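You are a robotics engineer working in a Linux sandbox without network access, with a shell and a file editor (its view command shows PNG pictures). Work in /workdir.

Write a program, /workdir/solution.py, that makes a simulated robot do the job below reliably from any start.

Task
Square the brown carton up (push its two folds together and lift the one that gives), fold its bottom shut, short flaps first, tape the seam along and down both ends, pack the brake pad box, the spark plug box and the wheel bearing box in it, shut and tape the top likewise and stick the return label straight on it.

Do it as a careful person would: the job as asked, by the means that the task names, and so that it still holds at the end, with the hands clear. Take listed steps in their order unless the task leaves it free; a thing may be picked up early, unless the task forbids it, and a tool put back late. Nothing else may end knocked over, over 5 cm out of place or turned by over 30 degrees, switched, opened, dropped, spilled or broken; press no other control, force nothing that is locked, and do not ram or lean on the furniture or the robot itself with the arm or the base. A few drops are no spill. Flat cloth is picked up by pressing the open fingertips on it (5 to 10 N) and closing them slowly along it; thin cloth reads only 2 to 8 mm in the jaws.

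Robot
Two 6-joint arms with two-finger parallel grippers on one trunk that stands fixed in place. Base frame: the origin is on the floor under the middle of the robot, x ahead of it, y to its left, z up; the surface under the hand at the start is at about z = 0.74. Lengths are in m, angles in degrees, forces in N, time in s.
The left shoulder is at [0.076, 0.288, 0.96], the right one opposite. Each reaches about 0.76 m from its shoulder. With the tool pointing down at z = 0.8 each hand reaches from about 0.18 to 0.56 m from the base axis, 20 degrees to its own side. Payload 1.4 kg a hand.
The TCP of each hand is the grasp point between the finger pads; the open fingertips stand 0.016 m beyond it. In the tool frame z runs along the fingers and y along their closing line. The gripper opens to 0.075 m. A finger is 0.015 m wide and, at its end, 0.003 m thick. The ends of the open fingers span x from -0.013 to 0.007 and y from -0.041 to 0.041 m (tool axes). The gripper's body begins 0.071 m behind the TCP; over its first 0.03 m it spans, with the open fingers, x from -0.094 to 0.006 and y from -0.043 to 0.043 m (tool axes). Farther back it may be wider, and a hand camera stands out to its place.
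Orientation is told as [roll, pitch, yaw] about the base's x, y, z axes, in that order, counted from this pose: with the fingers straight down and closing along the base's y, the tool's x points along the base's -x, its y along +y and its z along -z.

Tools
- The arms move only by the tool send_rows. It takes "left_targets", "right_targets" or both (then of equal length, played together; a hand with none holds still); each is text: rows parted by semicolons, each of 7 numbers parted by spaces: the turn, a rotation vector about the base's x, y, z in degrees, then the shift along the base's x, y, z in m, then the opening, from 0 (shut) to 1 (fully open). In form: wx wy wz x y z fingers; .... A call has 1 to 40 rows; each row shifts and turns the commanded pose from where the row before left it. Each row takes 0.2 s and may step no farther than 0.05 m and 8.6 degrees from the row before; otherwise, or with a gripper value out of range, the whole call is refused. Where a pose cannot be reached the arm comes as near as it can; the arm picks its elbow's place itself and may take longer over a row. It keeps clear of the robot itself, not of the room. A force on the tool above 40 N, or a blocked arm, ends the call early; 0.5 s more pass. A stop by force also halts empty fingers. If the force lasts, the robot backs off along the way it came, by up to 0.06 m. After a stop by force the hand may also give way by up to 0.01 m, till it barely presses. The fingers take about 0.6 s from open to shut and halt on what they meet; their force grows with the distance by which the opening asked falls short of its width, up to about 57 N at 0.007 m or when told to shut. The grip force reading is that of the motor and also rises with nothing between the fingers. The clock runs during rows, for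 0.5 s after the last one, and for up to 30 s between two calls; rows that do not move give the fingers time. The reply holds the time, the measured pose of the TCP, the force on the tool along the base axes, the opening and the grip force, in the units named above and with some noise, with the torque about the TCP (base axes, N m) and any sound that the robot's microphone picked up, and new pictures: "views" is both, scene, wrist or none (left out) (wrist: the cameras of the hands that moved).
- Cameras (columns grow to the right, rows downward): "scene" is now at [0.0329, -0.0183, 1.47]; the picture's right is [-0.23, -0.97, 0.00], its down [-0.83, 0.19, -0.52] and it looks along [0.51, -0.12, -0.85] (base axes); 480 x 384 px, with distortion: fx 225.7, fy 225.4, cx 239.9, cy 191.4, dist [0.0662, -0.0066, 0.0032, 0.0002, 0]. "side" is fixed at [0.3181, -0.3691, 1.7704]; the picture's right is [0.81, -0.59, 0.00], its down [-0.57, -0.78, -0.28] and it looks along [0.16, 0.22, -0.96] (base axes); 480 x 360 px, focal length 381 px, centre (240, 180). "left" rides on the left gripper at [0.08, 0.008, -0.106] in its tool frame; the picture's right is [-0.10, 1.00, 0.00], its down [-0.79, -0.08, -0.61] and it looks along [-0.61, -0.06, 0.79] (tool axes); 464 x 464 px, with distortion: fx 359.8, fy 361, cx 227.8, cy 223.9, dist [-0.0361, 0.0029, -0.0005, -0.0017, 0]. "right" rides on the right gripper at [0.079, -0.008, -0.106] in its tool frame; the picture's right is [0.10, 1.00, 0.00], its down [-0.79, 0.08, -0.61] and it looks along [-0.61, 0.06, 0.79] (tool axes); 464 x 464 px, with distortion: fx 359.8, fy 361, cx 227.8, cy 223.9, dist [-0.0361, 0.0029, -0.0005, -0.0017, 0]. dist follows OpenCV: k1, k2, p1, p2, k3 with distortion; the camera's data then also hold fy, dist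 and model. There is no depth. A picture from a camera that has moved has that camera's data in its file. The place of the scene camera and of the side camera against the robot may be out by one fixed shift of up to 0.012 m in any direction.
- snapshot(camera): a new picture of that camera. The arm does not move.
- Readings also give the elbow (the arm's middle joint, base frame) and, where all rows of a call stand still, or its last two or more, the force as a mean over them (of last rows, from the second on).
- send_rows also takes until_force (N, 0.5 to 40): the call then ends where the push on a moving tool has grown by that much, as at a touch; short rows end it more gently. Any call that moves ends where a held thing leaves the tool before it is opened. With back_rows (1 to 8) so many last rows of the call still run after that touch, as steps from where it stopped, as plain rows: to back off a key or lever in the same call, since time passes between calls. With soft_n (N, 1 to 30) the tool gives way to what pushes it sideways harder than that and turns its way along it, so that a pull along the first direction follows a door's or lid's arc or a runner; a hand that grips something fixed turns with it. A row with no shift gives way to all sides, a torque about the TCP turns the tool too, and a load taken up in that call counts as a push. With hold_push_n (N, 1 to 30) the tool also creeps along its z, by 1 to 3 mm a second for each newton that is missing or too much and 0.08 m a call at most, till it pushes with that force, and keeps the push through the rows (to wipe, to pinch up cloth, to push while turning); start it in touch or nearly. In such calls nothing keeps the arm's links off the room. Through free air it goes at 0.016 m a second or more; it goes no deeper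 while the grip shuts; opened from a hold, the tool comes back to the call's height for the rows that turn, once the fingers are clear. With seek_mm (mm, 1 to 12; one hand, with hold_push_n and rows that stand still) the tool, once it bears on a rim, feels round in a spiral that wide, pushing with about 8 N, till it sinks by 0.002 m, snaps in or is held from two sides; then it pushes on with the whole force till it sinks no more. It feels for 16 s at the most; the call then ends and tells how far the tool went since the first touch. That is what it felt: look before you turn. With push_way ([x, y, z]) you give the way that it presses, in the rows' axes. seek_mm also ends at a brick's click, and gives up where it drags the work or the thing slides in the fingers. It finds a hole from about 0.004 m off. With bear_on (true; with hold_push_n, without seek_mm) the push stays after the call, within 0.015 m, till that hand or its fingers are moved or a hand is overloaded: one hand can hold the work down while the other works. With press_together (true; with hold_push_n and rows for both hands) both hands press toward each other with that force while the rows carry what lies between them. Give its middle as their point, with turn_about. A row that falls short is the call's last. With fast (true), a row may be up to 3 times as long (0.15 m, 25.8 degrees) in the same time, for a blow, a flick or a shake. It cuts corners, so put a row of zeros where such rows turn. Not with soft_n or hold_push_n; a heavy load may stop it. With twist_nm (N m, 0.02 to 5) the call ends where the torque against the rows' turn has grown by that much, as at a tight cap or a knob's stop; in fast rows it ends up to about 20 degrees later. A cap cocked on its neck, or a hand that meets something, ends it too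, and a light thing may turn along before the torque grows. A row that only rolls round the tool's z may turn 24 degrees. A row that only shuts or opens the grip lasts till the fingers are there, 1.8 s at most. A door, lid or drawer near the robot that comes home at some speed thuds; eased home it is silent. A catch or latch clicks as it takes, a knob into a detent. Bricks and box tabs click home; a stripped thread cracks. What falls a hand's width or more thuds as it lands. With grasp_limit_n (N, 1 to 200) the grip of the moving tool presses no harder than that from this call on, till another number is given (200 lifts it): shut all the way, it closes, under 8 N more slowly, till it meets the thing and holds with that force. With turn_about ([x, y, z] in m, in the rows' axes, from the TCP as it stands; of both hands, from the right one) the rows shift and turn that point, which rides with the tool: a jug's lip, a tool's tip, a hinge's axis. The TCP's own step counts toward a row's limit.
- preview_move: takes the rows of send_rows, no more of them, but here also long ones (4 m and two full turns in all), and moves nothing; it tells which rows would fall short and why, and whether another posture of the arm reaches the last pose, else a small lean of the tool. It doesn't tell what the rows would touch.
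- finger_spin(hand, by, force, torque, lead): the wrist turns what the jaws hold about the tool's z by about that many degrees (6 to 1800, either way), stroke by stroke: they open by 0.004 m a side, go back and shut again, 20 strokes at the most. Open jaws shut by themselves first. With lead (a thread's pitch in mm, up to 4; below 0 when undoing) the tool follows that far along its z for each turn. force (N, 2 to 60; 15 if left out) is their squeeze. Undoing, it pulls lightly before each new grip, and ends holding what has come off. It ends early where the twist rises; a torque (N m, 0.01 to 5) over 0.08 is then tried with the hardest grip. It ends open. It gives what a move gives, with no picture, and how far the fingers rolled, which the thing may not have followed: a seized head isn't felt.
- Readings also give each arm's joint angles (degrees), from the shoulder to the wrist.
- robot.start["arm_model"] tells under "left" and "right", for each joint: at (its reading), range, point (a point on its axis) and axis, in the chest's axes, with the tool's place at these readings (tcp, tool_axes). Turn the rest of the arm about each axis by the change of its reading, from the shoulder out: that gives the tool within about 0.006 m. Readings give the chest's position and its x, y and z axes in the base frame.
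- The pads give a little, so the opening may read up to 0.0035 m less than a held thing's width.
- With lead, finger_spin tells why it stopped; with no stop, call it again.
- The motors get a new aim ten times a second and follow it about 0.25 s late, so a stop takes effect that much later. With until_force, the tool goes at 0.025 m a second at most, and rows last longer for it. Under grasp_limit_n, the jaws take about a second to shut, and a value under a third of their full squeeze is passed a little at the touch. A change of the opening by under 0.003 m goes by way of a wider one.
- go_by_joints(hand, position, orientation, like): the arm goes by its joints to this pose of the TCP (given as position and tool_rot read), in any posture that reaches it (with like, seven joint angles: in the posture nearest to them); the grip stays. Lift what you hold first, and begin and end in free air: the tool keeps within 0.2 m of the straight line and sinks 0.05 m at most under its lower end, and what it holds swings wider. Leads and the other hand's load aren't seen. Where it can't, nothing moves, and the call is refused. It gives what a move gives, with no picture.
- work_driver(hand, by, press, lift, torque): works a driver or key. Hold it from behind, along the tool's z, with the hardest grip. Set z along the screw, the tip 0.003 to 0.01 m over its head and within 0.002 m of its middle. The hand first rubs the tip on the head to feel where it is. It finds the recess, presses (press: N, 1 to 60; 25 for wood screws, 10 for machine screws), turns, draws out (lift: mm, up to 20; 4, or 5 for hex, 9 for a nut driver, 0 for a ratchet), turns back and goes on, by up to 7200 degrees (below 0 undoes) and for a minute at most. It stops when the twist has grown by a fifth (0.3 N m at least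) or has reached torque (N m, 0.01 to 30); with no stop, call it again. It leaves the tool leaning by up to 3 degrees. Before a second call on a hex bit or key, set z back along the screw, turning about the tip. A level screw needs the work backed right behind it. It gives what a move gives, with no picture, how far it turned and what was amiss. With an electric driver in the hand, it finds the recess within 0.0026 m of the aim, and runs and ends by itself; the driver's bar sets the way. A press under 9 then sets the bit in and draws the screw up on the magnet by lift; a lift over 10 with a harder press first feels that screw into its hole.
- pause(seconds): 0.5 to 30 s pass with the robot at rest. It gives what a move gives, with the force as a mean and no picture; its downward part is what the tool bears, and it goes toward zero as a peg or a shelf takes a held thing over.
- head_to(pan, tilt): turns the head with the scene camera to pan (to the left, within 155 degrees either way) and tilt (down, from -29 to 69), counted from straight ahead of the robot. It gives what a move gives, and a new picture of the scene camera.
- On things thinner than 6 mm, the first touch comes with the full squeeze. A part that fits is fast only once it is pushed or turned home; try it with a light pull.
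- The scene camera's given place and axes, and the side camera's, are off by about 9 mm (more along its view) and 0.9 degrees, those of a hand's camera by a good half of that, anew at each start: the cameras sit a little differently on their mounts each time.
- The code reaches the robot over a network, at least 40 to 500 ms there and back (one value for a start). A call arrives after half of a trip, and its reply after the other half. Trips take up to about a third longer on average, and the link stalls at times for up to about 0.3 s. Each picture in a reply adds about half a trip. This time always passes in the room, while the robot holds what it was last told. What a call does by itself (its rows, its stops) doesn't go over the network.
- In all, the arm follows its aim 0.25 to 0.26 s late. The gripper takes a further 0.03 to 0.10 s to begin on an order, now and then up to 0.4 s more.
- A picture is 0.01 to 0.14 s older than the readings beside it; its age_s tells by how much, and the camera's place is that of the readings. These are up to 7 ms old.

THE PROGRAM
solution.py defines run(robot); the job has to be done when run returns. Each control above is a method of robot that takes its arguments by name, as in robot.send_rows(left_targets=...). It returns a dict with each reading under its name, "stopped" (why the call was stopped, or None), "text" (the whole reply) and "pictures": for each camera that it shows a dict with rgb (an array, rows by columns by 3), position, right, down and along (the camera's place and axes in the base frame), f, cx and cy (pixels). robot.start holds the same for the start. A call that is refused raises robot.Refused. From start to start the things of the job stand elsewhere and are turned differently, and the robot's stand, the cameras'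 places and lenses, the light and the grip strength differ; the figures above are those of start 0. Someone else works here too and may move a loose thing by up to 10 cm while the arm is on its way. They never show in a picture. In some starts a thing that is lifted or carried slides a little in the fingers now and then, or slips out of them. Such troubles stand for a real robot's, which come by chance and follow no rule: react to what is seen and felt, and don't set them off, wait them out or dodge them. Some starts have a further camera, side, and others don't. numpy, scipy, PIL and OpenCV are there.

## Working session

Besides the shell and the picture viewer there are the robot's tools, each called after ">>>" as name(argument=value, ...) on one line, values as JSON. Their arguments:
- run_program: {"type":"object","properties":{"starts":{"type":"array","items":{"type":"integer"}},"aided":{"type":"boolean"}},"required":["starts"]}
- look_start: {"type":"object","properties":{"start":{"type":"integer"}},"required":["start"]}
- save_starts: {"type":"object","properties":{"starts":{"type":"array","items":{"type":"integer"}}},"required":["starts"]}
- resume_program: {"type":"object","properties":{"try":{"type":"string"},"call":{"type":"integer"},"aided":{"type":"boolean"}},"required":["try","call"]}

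Start 0 reads:
t: 0.0
left_position: [0.3228, 0.0873, 0.956]
left_tool_rot: [0.4, -0.7, -0.8]
left_ft_force: [0.1, 0.5, -0.1]
left_ft_torque: [0.04, 0.0, 0.0]
left_opening: 0.075
left_gripper_force: 0.1
left_joint angles: [35.1, 22.3, 0.0, 83.2, 74.2, 90.7, 34.3]
left_elbow: [0.1596, 0.2302, 1.203]
right_position: [0.2975, -0.2618, 0.9546]
right_tool_rot: [-0.6, -0.1, 0.4]
right_ft_force: [-0.1, 0.8, 0.2]
right_ft_torque: [0.0, -0.01, 0.0]
right_opening: 0.0749
right_gripper_force: 0.0
right_joint angles: [8.1, 2.9, 0.0, 107.4, 69.7, 90.7, 7.8]
right_elbow: [0.0948, -0.2951, 1.2236]
chest position: [0.0, 0.0001, 0.9599]
chest axes: [[1.0, 0.0, 0.0], [0.0, 1.0, 0.0], [0.0, 0.0, 1.0]]
head pan, tilt: [-13.1, 58.7]
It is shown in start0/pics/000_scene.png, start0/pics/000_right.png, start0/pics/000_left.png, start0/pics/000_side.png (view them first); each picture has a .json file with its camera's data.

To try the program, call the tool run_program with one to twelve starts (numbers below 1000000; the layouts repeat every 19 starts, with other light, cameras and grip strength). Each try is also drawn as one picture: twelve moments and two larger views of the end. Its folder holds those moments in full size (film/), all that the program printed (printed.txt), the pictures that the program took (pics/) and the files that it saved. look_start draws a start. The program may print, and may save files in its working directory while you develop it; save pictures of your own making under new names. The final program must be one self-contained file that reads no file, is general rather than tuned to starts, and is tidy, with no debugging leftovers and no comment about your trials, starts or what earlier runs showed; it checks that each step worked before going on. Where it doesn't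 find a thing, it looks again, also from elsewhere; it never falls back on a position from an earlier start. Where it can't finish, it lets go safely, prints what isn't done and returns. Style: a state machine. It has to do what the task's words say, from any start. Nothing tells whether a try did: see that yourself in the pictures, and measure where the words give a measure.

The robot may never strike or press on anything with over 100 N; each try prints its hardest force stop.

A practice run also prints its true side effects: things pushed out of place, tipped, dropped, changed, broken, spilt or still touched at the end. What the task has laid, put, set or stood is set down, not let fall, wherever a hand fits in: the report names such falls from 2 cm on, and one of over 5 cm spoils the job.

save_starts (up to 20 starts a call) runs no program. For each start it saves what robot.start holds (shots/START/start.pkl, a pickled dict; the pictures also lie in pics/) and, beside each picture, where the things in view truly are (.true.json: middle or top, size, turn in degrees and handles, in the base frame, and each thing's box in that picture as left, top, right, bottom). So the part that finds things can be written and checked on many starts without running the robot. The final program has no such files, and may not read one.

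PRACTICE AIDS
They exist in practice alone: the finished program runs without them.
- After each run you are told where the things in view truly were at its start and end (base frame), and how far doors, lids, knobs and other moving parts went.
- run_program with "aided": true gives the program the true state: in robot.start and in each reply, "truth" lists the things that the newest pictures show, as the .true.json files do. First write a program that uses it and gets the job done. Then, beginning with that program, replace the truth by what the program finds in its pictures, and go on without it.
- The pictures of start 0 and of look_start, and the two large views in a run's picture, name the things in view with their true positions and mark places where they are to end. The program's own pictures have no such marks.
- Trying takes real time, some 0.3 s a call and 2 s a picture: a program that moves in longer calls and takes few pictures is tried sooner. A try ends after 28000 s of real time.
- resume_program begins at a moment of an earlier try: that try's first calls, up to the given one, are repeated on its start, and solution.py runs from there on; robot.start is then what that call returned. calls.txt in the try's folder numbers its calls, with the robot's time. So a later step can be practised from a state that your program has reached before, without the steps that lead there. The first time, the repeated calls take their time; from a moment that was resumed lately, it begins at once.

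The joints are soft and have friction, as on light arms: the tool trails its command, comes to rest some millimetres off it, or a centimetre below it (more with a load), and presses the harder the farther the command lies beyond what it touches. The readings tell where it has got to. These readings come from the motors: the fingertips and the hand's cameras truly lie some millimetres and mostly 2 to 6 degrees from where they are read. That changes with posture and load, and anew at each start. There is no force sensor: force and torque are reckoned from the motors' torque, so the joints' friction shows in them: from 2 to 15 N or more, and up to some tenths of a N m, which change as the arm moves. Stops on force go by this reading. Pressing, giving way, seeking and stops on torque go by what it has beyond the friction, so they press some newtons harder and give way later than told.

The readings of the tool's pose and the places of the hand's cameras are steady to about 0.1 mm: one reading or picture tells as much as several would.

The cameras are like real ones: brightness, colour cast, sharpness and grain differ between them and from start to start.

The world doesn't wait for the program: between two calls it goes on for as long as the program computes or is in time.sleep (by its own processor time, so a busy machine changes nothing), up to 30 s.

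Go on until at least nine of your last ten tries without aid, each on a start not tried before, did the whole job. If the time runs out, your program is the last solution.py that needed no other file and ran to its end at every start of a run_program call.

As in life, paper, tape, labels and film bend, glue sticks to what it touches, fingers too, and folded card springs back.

```bash
cd /workdir; ls -laR . | head -50; cat start0/pics/*.json; nproc; free -g; python3 -V
```

```text
.:
total 16
drwxr-xr-x  4 agent agent 4096 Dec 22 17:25 .
drwxr-xr-x 22 root  root  4096 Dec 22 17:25 ..
drwxr-xr-x  2 agent agent 4096 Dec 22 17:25 pics
drwxr-xr-x  3 agent agent 4096 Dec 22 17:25 start0

./pics:
total 8
drwxr-xr-x 2 agent agent 4096 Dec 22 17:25 .
drwxr-xr-x 4 agent agent 4096 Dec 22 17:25 ..

./start0:
total 12
drwxr-xr-x 3 agent agent 4096 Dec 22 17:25 .
drwxr-xr-x 4 agent agent 4096 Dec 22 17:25 ..
drwxr-xr-x 2 agent agent 4096 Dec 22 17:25 pics

./start0/pics:
total 1140
drwxr-xr-x 2 agent agent   4096 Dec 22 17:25 .
drwxr-xr-x 3 agent agent   4096 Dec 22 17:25 ..
-rw-r--r-- 1 agent agent    278 Jan  1  1970 000_left.json
-rw-r--r-- 1 agent agent 276390 Jan  1  1970 000_left.png
-rw-r--r-- 1 agent agent    280 Jan  1  1970 000_right.json
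-rw-r--r-- 1 agent agent 293533 Jan  1  1970 000_right.png
-rw-r--r-- 1 agent agent    271 Jan  1  1970 000_scene.json
-rw-r--r-- 1 agent agent 266755 Jan  1  1970 000_scene.png
-rw-r--r-- 1 agent agent    198 Jan  1  1970 000_side.json
-rw-r--r-- 1 agent agent 297552 Jan  1  1970 000_side.png
{"position": [0.2421, 0.095, 1.0622], "right": [0.1126, 0.9936, 0.0085], "down": [0.7777, -0.0934, 0.6217], "along": [0.6185, -0.0634, -0.7832], "f": 359.8, "cx": 227.8, "cy": 223.9, "fy": 361.0, "dist": [-0.0361, 0.0029, -0.0005, -0.0017, 0], "model": "radial", "age_s": 0.081}{"position": [0.2175, -0.2684, 1.0601], "right": [-0.1028, 0.9946, -0.0114], "down": [0.7853, 0.0882, 0.6128], "along": [0.6106, 0.0541, -0.7902], "f": 359.8, "cx": 227.8, "cy": 223.9, "fy": 361.0, "dist": [-0.0361, 0.0029, -0.0005, -0.0017, 0], "model": "radial", "age_s": 0.077}{"position": [0.0329, -0.0183, 1.47], "right": [-0.2266, -0.974, 0.0], "down": [-0.832, 0.1936, -0.52], "along": [0.5064, -0.1178, -0.8542], "f": 225.7, "cx": 239.9, "cy": 191.4, "fy": 225.4, "dist": [0.0662, -0.0066, 0.0032, 0.0002, 0], "model": "radial", "age_s": 0.08}{"position": [0.3181, -0.3691, 1.7704], "right": [0.8071, -0.5905, 0.0], "down": [-0.5674, -0.7756, -0.2766], "along": [0.1633, 0.2232, -0.961], "f": 381.4, "cx": 240.0, "cy": 180.0, "age_s": 0.067}2
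               total        used        free      shared  buff/cache   available
Mem:               3           0           3           0           0           3
Swap:              0           0           0
Python 3.13.15
```

View /workdir/start0/pics/000_scene.png

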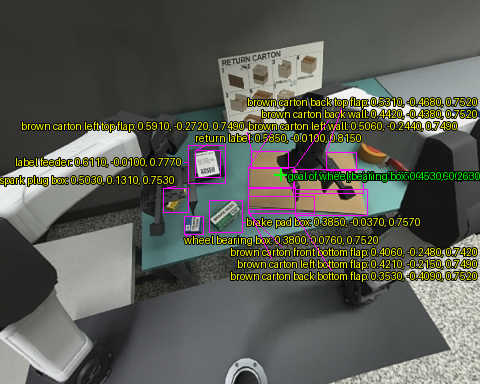

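View /workdir/start0/pics/000_side.png

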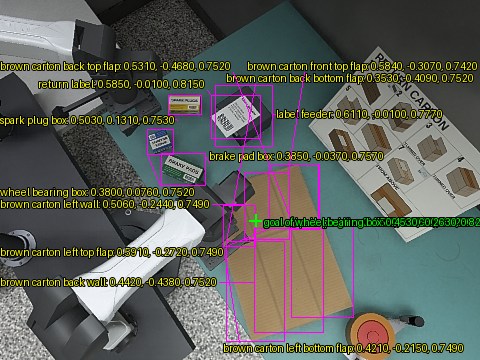

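View /workdir/start0/pics/000_left.png

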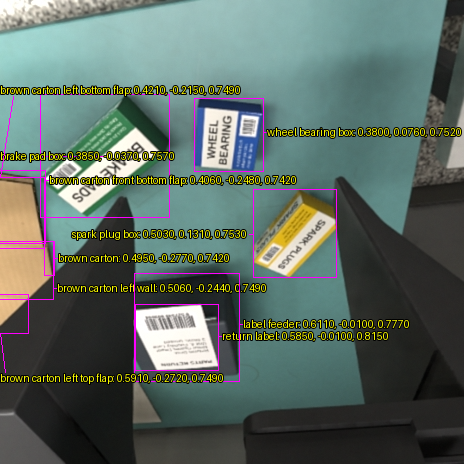

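View /workdir/start0/pics/000_right.png

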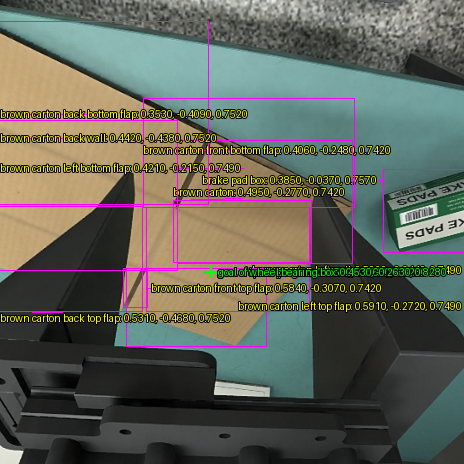

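>>> save_starts(starts=[0,1,2,3,4,5,6,7,8,9,10,11,12,13,14,15,16,17,18])

```text
shots/0: start.pkl, pics/000_scene.true.json, pics/000_right.true.json, pics/000_left.true.json, pics/000_side.true.json
shots/1: start.pkl, pics/000_scene.true.json, pics/000_right.true.json, pics/000_left.true.json, pics/000_side.true.json
shots/2: start.pkl, pics/000_scene.true.json, pics/000_right.true.json, pics/000_left.true.json, pics/000_side.true.json
shots/3: start.pkl, pics/000_scene.true.json, pics/000_right.true.json, pics/000_left.true.json, pics/000_side.true.json
shots/4: start.pkl, pics/000_scene.true.json, pics/000_right.true.json, pics/000_left.true.json, pics/000_side.true.json
shots/5: start.pkl, pics/000_scene.true.json, pics/000_right.true.json, pics/000_left.true.json, pics/000_side.true.json
shots/6: start.pkl, pics/000_scene.true.json, pics/000_right.true.json, pics/000_left.true.json, pics/000_side.true.json
shots/7: start.pkl, pics/000_scene.true.json, pics/000_right.true.json, pics/000_left.true.json, pics/000_side.true.json
shots/8: start.pkl, pics/000_scene.true.json, pics/000_right.true.json, pics/000_left.true.json, pics/000_side.true.json
shots/9: start.pkl, pics/000_scene.true.json, pics/000_right.true.json, pics/000_left.true.json, pics/000_side.true.json
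shots/10: start.pkl, pics/000_scene.true.json, pics/000_right.true.json, pics/000_left.true.json, pics/000_side.true.json
shots/11: start.pkl, pics/000_scene.true.json, pics/000_right.true.json, pics/000_left.true.json, pics/000_side.true.json
shots/12: start.pkl, pics/000_scene.true.json, pics/000_right.true.json, pics/000_left.true.json, pics/000_side.true.json
shots/13: start.pkl, pics/000_scene.true.json, pics/000_right.true.json, pics/000_left.true.json, pics/000_side.true.json
shots/14: start.pkl, pics/000_scene.true.json, pics/000_right.true.json, pics/000_left.true.json, pics/000_side.true.json
shots/15: start.pkl, pics/000_scene.true.json, pics/000_right.true.json, pics/000_left.true.json, pics/000_side.true.json
shots/16: start.pkl, pics/000_scene.true.json, pics/000_right.true.json, pics/000_left.true.json, pics/000_side.true.json
shots/17: start.pkl, pics/000_scene.true.json, pics/000_right.true.json, pics/000_left.true.json, pics/000_side.true.json
shots/18: start.pkl, pics/000_scene.true.json, pics/000_right.true.json, pics/000_left.true.json, pics/000_side.true.json
```

```bash
cd /workdir; ls -R shots/0; cat shots/0/pics/000_scene.true.json; echo; cat shots/0/pics/000_side.true.json; python3 -c "
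import pickle
d=pickle.load(open('shots/0/start.pkl','rb'))
for k,v in d.items():
    if k=='pictures':
        for c,p in v.items(): print(c,{a:(b if a!='rgb' else b.shape) for a,b in p.items()})
    else: print(k,repr(v))
"; pip list 2>/dev/null
```

```text
shots/0:
pics
start.pkl

shots/0/pics:
000_left.json
000_left.png
000_left.true.json
000_right.json
000_right.png
000_right.true.json
000_scene.json
000_scene.png
000_scene.true.json
000_side.json
000_side.png
000_side.true.json
{"time_s": 0.0, "things": [{"name": "brown carton", "centre": [0.495, -0.277, 0.742], "size": [0.24, 0.101, 0.004], "yaw": -108.0, "tilt": 0, "foot_top_z": [0.74, 0.743]}, {"name": "brake pad box", "centre": [0.385, -0.037, 0.757], "size": [0.105, 0.054, 0.034], "yaw": -60.0, "tilt": 0, "foot_top_z": [0.74, 0.774], "box": [209, 200, 242, 232]}, {"name": "brown carton inside", "top": [0.453, -0.263, 0.828], "size": [0.228, 0.158], "yaw": -108.0}, {"name": "spark plug box", "centre": [0.503, 0.131, 0.753], "size": [0.09, 0.048, 0.026], "yaw": -38.0, "tilt": 0, "foot_top_z": [0.74, 0.766], "box": [163, 188, 188, 212]}, {"name": "wheel bearing box", "centre": [0.38, 0.076, 0.752], "size": [0.054, 0.054, 0.024], "yaw": 166.0, "tilt": 0, "foot_top_z": [0.74, 0.764], "box": [184, 216, 203, 234]}, {"name": "return label", "centre": [0.585, -0.01, 0.815], "size": [0.076, 0.114, 0.0], "yaw": -90.0, "tilt": 0, "foot_top_z": [0.814, 0.816], "box": [195, 150, 220, 177]}, {"name": "brown carton front bottom flap", "centre": [0.406, -0.248, 0.742], "handles": [[0.385, -0.2, 0.742]], "moves": "turns", "axis": [0.31, 0.95, 0.0], "pivot": [0.447, -0.261, 0.742], "now": 0.0, "shut_open": [90.0, 0.0], "box": [248, 196, 314, 213]}, {"name": "brown carton left bottom flap", "centre": [0.421, -0.215, 0.749], "handles":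 [[0.379, -0.23, 0.75]], "moves": "turns", "axis": [-0.31, -0.95, 0.03], "pivot": [0.462, -0.229, 0.749], "now": 0.0, "shut_open": [90.0, 0.0], "box": [248, 187, 295, 209]}, {"name": "brown carton back bottom flap", "centre": [0.353, -0.409, 0.752], "handles": [[0.307, -0.435, 0.752]], "moves": "turns", "axis": [-0.31, -0.95, 0.0], "pivot": [0.394, -0.422, 0.752], "now": 0.0, "shut_open": [90.0, 0.0], "box": [295, 189, 367, 215]}, {"name": "brown carton left wall", "centre": [0.506, -0.244, 0.749], "moves": "turns", "axis": [-0.95, 0.31, 0.0], "pivot": [0.479, -0.324, 0.75], "now": 2.0, "shut_open": [90.0, 0.0], "box": [248, 167, 294, 188]}, {"name": "brown carton back wall", "centre": [0.442, -0.438, 0.752], "moves": "turns", "axis": [-0.95, 0.31, 0.0], "pivot": [0.404, -0.552, 0.75], "now": 178.0, "shut_open": [90.0, 0.0], "box": [293, 169, 363, 193]}, {"name": "label feeder", "centre": [0.611, -0.01, 0.777], "size": [0.12, 0.118, 0.075], "yaw": -90.0, "tilt": 0, "foot_top_z": [0.74, 0.815], "box": [188, 145, 225, 183]}, {"name": "brown carton left top flap", "centre": [0.591, -0.272, 0.749], "handles": [[0.624, -0.283, 0.749]], "moves": "turns", "axis": [0.31, 0.95, -0.03], "pivot": [0.55, -0.258, 0.749], "now": 0.0, "shut_open": [90.0, 0.0], "box": [251, 151, 288, 168]}, {"name": "brown carton front top flap", "centre": [0.584, -0.307, 0.742], "handles": [[0.617, -0.317, 0.742]], "moves": "turns", "axis": [-0.31, -0.95, 0.0], "pivot": [0.543, -0.293, 0.742], "now": 0.0, "shut_open": [90.0, 0.0]}, {"name": "brown carton back top flap", "centre": [0.531, -0.468, 0.752], "handles": [[0.564, -0.479, 0.752]], "moves": "turns", "axis": [0.31, 0.95, 0.0], "pivot": [0.49, -0.454, 0.752], "now": 0.0, "shut_open": [90.0, 0.0], "box": [326, 152, 356, 170]}]}
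{"time_s": 0.0, "things": [{"name": "brown carton", "centre": [0.495, -0.277, 0.742], "size": [0.24, 0.101, 0.004], "yaw": -108.0, "tilt": 0, "foot_top_z": [0.74, 0.743]}, {"name": "brake pad box", "centre": [0.385, -0.037, 0.757], "size": [0.105, 0.054, 0.034], "yaw": -60.0, "tilt": 0, "foot_top_z": [0.74, 0.774], "box": [161, 153, 205, 185]}, {"name": "brown carton inside", "top": [0.453, -0.263, 0.828], "size": [0.228, 0.158], "yaw": -108.0}, {"name": "spark plug box", "centre": [0.503, 0.131, 0.753], "size": [0.09, 0.048, 0.026], "yaw": -38.0, "tilt": 0, "foot_top_z": [0.74, 0.766], "box": [168, 95, 201, 114]}, {"name": "wheel bearing box", "centre": [0.38, 0.076, 0.752], "size": [0.054, 0.054, 0.024], "yaw": 166.0, "tilt": 0, "foot_top_z": [0.74, 0.764], "box": [147, 129, 173, 154]}, {"name": "return label", "centre": [0.585, -0.01, 0.815], "size": [0.076, 0.114, 0.0], "yaw": -90.0, "tilt": 0, "foot_top_z": [0.814, 0.816], "box": [211, 95, 260, 138]}, {"name": "brown carton front bottom flap", "centre": [0.406, -0.248, 0.742], "handles": [[0.385, -0.2, 0.742]], "moves": "turns", "axis": [0.31, 0.95, 0.0], "pivot": [0.447, -0.261, 0.742], "now": 0.0, "shut_open": [90.0, 0.0]}, {"name": "brown carton left bottom flap", "centre": [0.421, -0.215, 0.749], "handles": [[0.379, -0.23, 0.75]], "moves": "turns", "axis": [-0.31, -0.95, 0.03], "pivot": [0.462, -0.229, 0.749], "now": 0.0, "shut_open": [90.0, 0.0], "box": [223, 205, 255, 246]}, {"name": "brown carton back bottom flap", "centre": [0.353, -0.409, 0.752], "handles": [[0.307, -0.435, 0.752]], "moves": "turns", "axis": [-0.31, -0.95, 0.0], "pivot": [0.394, -0.422, 0.752], "now": 0.0, "shut_open": [90.0, 0.0], "box": [226, 241, 284, 341]}, {"name": "brown carton left wall", "centre": [0.506, -0.244, 0.749], "moves": "turns",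 "axis": [-0.95, 0.31, 0.0], "pivot": [0.479, -0.324, 0.75], "now": 2.0, "shut_open": [90.0, 0.0], "box": [244, 172, 289, 239]}, {"name": "brown carton back wall", "centre": [0.442, -0.438, 0.752], "moves": "turns", "axis": [-0.95, 0.31, 0.0], "pivot": [0.404, -0.552, 0.75], "now": 178.0, "shut_open": [90.0, 0.0], "box": [254, 228, 323, 332]}, {"name": "label feeder", "centre": [0.611, -0.01, 0.777], "size": [0.12, 0.118, 0.075], "yaw": -90.0, "tilt": 0, "foot_top_z": [0.74, 0.815], "box": [215, 85, 272, 146]}, {"name": "brown carton left top flap", "centre": [0.591, -0.272, 0.749], "handles": [[0.624, -0.283, 0.749]], "moves": "turns", "axis": [0.31, 0.95, -0.03], "pivot": [0.55, -0.258, 0.749], "now": 0.0, "shut_open": [90.0, 0.0], "box": [269, 164, 318, 228]}, {"name": "brown carton front top flap", "centre": [0.584, -0.307, 0.742], "handles": [[0.617, -0.317, 0.742]], "moves": "turns", "axis": [-0.31, -0.95, 0.0], "pivot": [0.543, -0.293, 0.742], "now": 0.0, "shut_open": [90.0, 0.0], "box": [289, 164, 319, 229]}, {"name": "brown carton back top flap", "centre": [0.531, -0.468, 0.752], "handles": [[0.564, -0.479, 0.752]], "moves": "turns", "axis": [0.31, 0.95, 0.0], "pivot": [0.49, -0.454, 0.752], "now": 0.0, "shut_open": [90.0, 0.0], "box": [291, 220, 353, 317]}]}stopped None
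text 't: 0.0\nleft_position: [0.3228, 0.0873, 0.956]\nleft_tool_rot: [0.4, -0.7, -0.8]\nleft_ft_force: [0.1, 0.5, -0.1]\nleft_ft_torque: [0.04, 0.0, 0.0]\nleft_opening: 0.075\nleft_gripper_force: 0.1\nleft_joint angles: [35.1, 22.3, 0.0, 83.2, 74.2, 90.7, 34.3]\nleft_elbow: [0.1596, 0.2302, 1.203]\nright_position: [0.2975, -0.2618, 0.9546]\nright_tool_rot: [-0.6, -0.1, 0.4]\nright_ft_force: [-0.1, 0.8, 0.2]\nright_ft_torque: [0.0, -0.01, 0.0]\nright_opening: 0.0749\nright_gripper_force: 0.0\nright_joint angles: [8.1, 2.9, 0.0, 107.4, 69.7, 90.7, 7.8]\nright_elbow: [0.0948, -0.2951, 1.2236]\nchest position: [0.0, 0.0001, 0.9599]\nchest axes: [[1.0, 0.0, 0.0], [0.0, 1.0, 0.0], [0.0, 0.0, 1.0]]\nhead pan, tilt: [-13.1, 58.7]'
t 0.0
left_position [0.3228, 0.0873, 0.956]
left_tool_rot [0.4, -0.7, -0.8]
left_ft_force [0.1, 0.5, -0.1]
left_ft_torque [0.04, 0.0, 0.0]
left_opening 0.075
left_gripper_force 0.1
left_joint angles [35.1, 22.3, 0.0, 83.2, 74.2, 90.7, 34.3]
left_elbow [0.1596, 0.2302, 1.203]
right_position [0.2975, -0.2618, 0.9546]
right_tool_rot [-0.6, -0.1, 0.4]
right_ft_force [-0.1, 0.8, 0.2]
right_ft_torque [0.0, -0.01, 0.0]
right_opening 0.0749
right_gripper_force 0.0
right_joint angles [8.1, 2.9, 0.0, 107.4, 69.7, 90.7, 7.8]
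right_elbow [0.0948, -0.2951, 1.2236]
chest position [0.0, 0.0001, 0.9599]
chest axes [[1.0, 0.0, 0.0], [0.0, 1.0, 0.0], [0.0, 0.0, 1.0]]
head pan, tilt [-13.1, 58.7]
scene {'position': array([ 0.0329, -0.0183,  1.47  ]), 'right': array([-0.2266, -0.974 ,  0.    ]), 'down': array([-0.832 ,  0.1936, -0.52  ]), 'along': array([ 0.5064, -0.1178, -0.8542]), 'f': 225.7, 'cx': 239.9, 'cy': 191.4, 'fy': 225.4, 'dist': array([ 0.0662, -0.0066,  0.0032,  0.0002,  0.    ]), 'model': 'radial', 'age_s': 0.08, 'rgb': (384, 480, 3)}
right {'position': array([ 0.2175, -0.2684,  1.0601]), 'right': array([-0.1028,  0.9946, -0.0114]), 'down': array([0.7853, 0.0882, 0.6128]), 'along': array([ 0.6106,  0.0541, -0.7902]), 'f': 359.8, 'cx': 227.8, 'cy': 223.9, 'fy': 361.0, 'dist': array([-0.0361,  0.0029, -0.0005, -0.0017,  0.    ]), 'model': 'radial', 'age_s': 0.077, 'rgb': (464, 464, 3)}
left {'position': array([0.2421, 0.095 , 1.0622]), 'right': array([0.1126, 0.9936, 0.0085]), 'down': array([ 0.7777, -0.0934,  0.6217]), 'along': array([ 0.6185, -0.0634, -0.7832]), 'f': 359.8, 'cx': 227.8, 'cy': 223.9, 'fy': 361.0, 'dist': array([-0.0361,  0.0029, -0.0005, -0.0017,  0.    ]), 'model': 'radial', 'age_s': 0.081, 'rgb': (464, 464, 3)}
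side {'position': array([ 0.3181, -0.3691,  1.7704]), 'right': array([ 0.8071, -0.5905,  0.    ]), 'down': array([-0.5674, -0.7756, -0.2766]), 'along': array([ 0.1633,  0.2232, -0.961 ]), 'f': 381.4, 'cx': 240.0, 'cy': 180.0, 'age_s': 0.067, 'rgb': (360, 480, 3)}
arm_model {'left': {'at': [35.11, 22.28, 0.0, 83.17, 74.2, 90.71, 34.28], 'range': [[-148.0, 173.0], [-88.0, 118.0], [0.0, 0.0], [2.0, 175.0], [-88.0, 88.0], [2.0, 178.0], [-118.0, 118.0]], 'point': [[0.06, 0.3, -0.0409], [0.0763, 0.2885, 0.0], [0.0763, 0.2885, 0.0], [0.1582, 0.2309, 0.2443], [0.3645, 0.0859, 0.2368], [0.3972, 0.0629, 0.1631], [0.3653, 0.0859, 0.1275]], 'axis': [[0.0, 0.0, -1.0], [0.5752, 0.818, 0.0], [0.0, 0.0, 0.0], [0.5752, 0.818, 0.0], [0.5752, 0.818, 0.0], [0.818, -0.5752, 0.006], [-0.012, -0.0068, 0.9999]], 'slides': [False, False, False, False, False, False, False], 'tcp': [0.3229, 0.0874, -0.004], 'tool_axes': [[-0.9998, 0.0145, -0.0119], [0.0144, 0.9999, 0.0069], [0.012, 0.0068, -0.9999]]}, 'right': {'at': [8.15, 2.92, 0.0, 107.4, 69.72, 90.65, 7.78], 'range': [[-148.0, 173.0], [-88.0, 118.0], [0.0, 0.0], [2.0, 175.0], [-88.0, 88.0], [2.0, 178.0], [-118.0, 118.0]], 'point': [[0.06, -0.3, -0.0409], [0.0798, -0.2971, 0.0], [0.0798, -0.2971, 0.0], [0.0931, -0.2952, 0.2637], [0.3412, -0.2597, 0.2348], [0.3802, -0.2541, 0.1608], [0.3412, -0.2601, 0.1255]], 'axis': [[0.0, 0.0, 1.0], [-0.1417, 0.9899, 0.0], [0.0, 0.0, 0.0], [-0.1417, 0.9899, 0.0], [-0.1417, 0.9899, 0.0], [-0.9899, -0.1417, 0.0006], [0.001, -0.0113, -0.9999]], 'slides': [False, False, False, False, False, False, False], 'tcp': [0.2973, -0.2619, -0.0055], 'tool_axes': [[-1.0, -0.0064, -0.0009], [-0.0064, 0.9999, -0.0113], [0.001, -0.0113, -0.9999]]}}
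```

```bash
cd /workdir; mkdir -p v; python3 -c "
from PIL import Image
import numpy as np
ims=[Image.open(f'shots/{i}/pics/000_scene.png').crop((100,20,460,300)) for i in range(19)]
W=Image.new('RGB',(360*5,280*4))
for i,m in enumerate(ims): W.paste(m,((i%5)*360,(i//5)*280))
W.save('v/a.png')
Image.open('shots/0/pics/000_side.png').resize((1440,1080),Image.LANCZOS).save('v/b.png')
Image.open('shots/0/pics/000_scene.png').resize((1440,1152),Image.LANCZOS).save('v/c.png')
"; python3 -c "
import importlib
for m in ['numpy','scipy','cv2','PIL','mujoco','matplotlib','sklearn','torch','numba']:
    try: print(m, importlib.import_module(m).__version__)
    except Exception as e: print(m,'no')
"; which gcc g++ cc
```

```text
numpy 2.3.5
scipy 1.16.1
cv2 4.12.0
PIL 12.3.0
mujoco 3.10.0
matplotlib no
sklearn no
torch no
numba nowhich: no gcc in (/usr/local/sbin:/usr/local/bin:/usr/sbin:/usr/bin:/sbin:/bin)
which: no g++ in (/usr/local/sbin:/usr/local/bin:/usr/sbin:/usr/bin:/sbin:/bin)
which: no cc in (/usr/local/sbin:/usr/local/bin:/usr/sbin:/usr/bin:/sbin:/bin)
```

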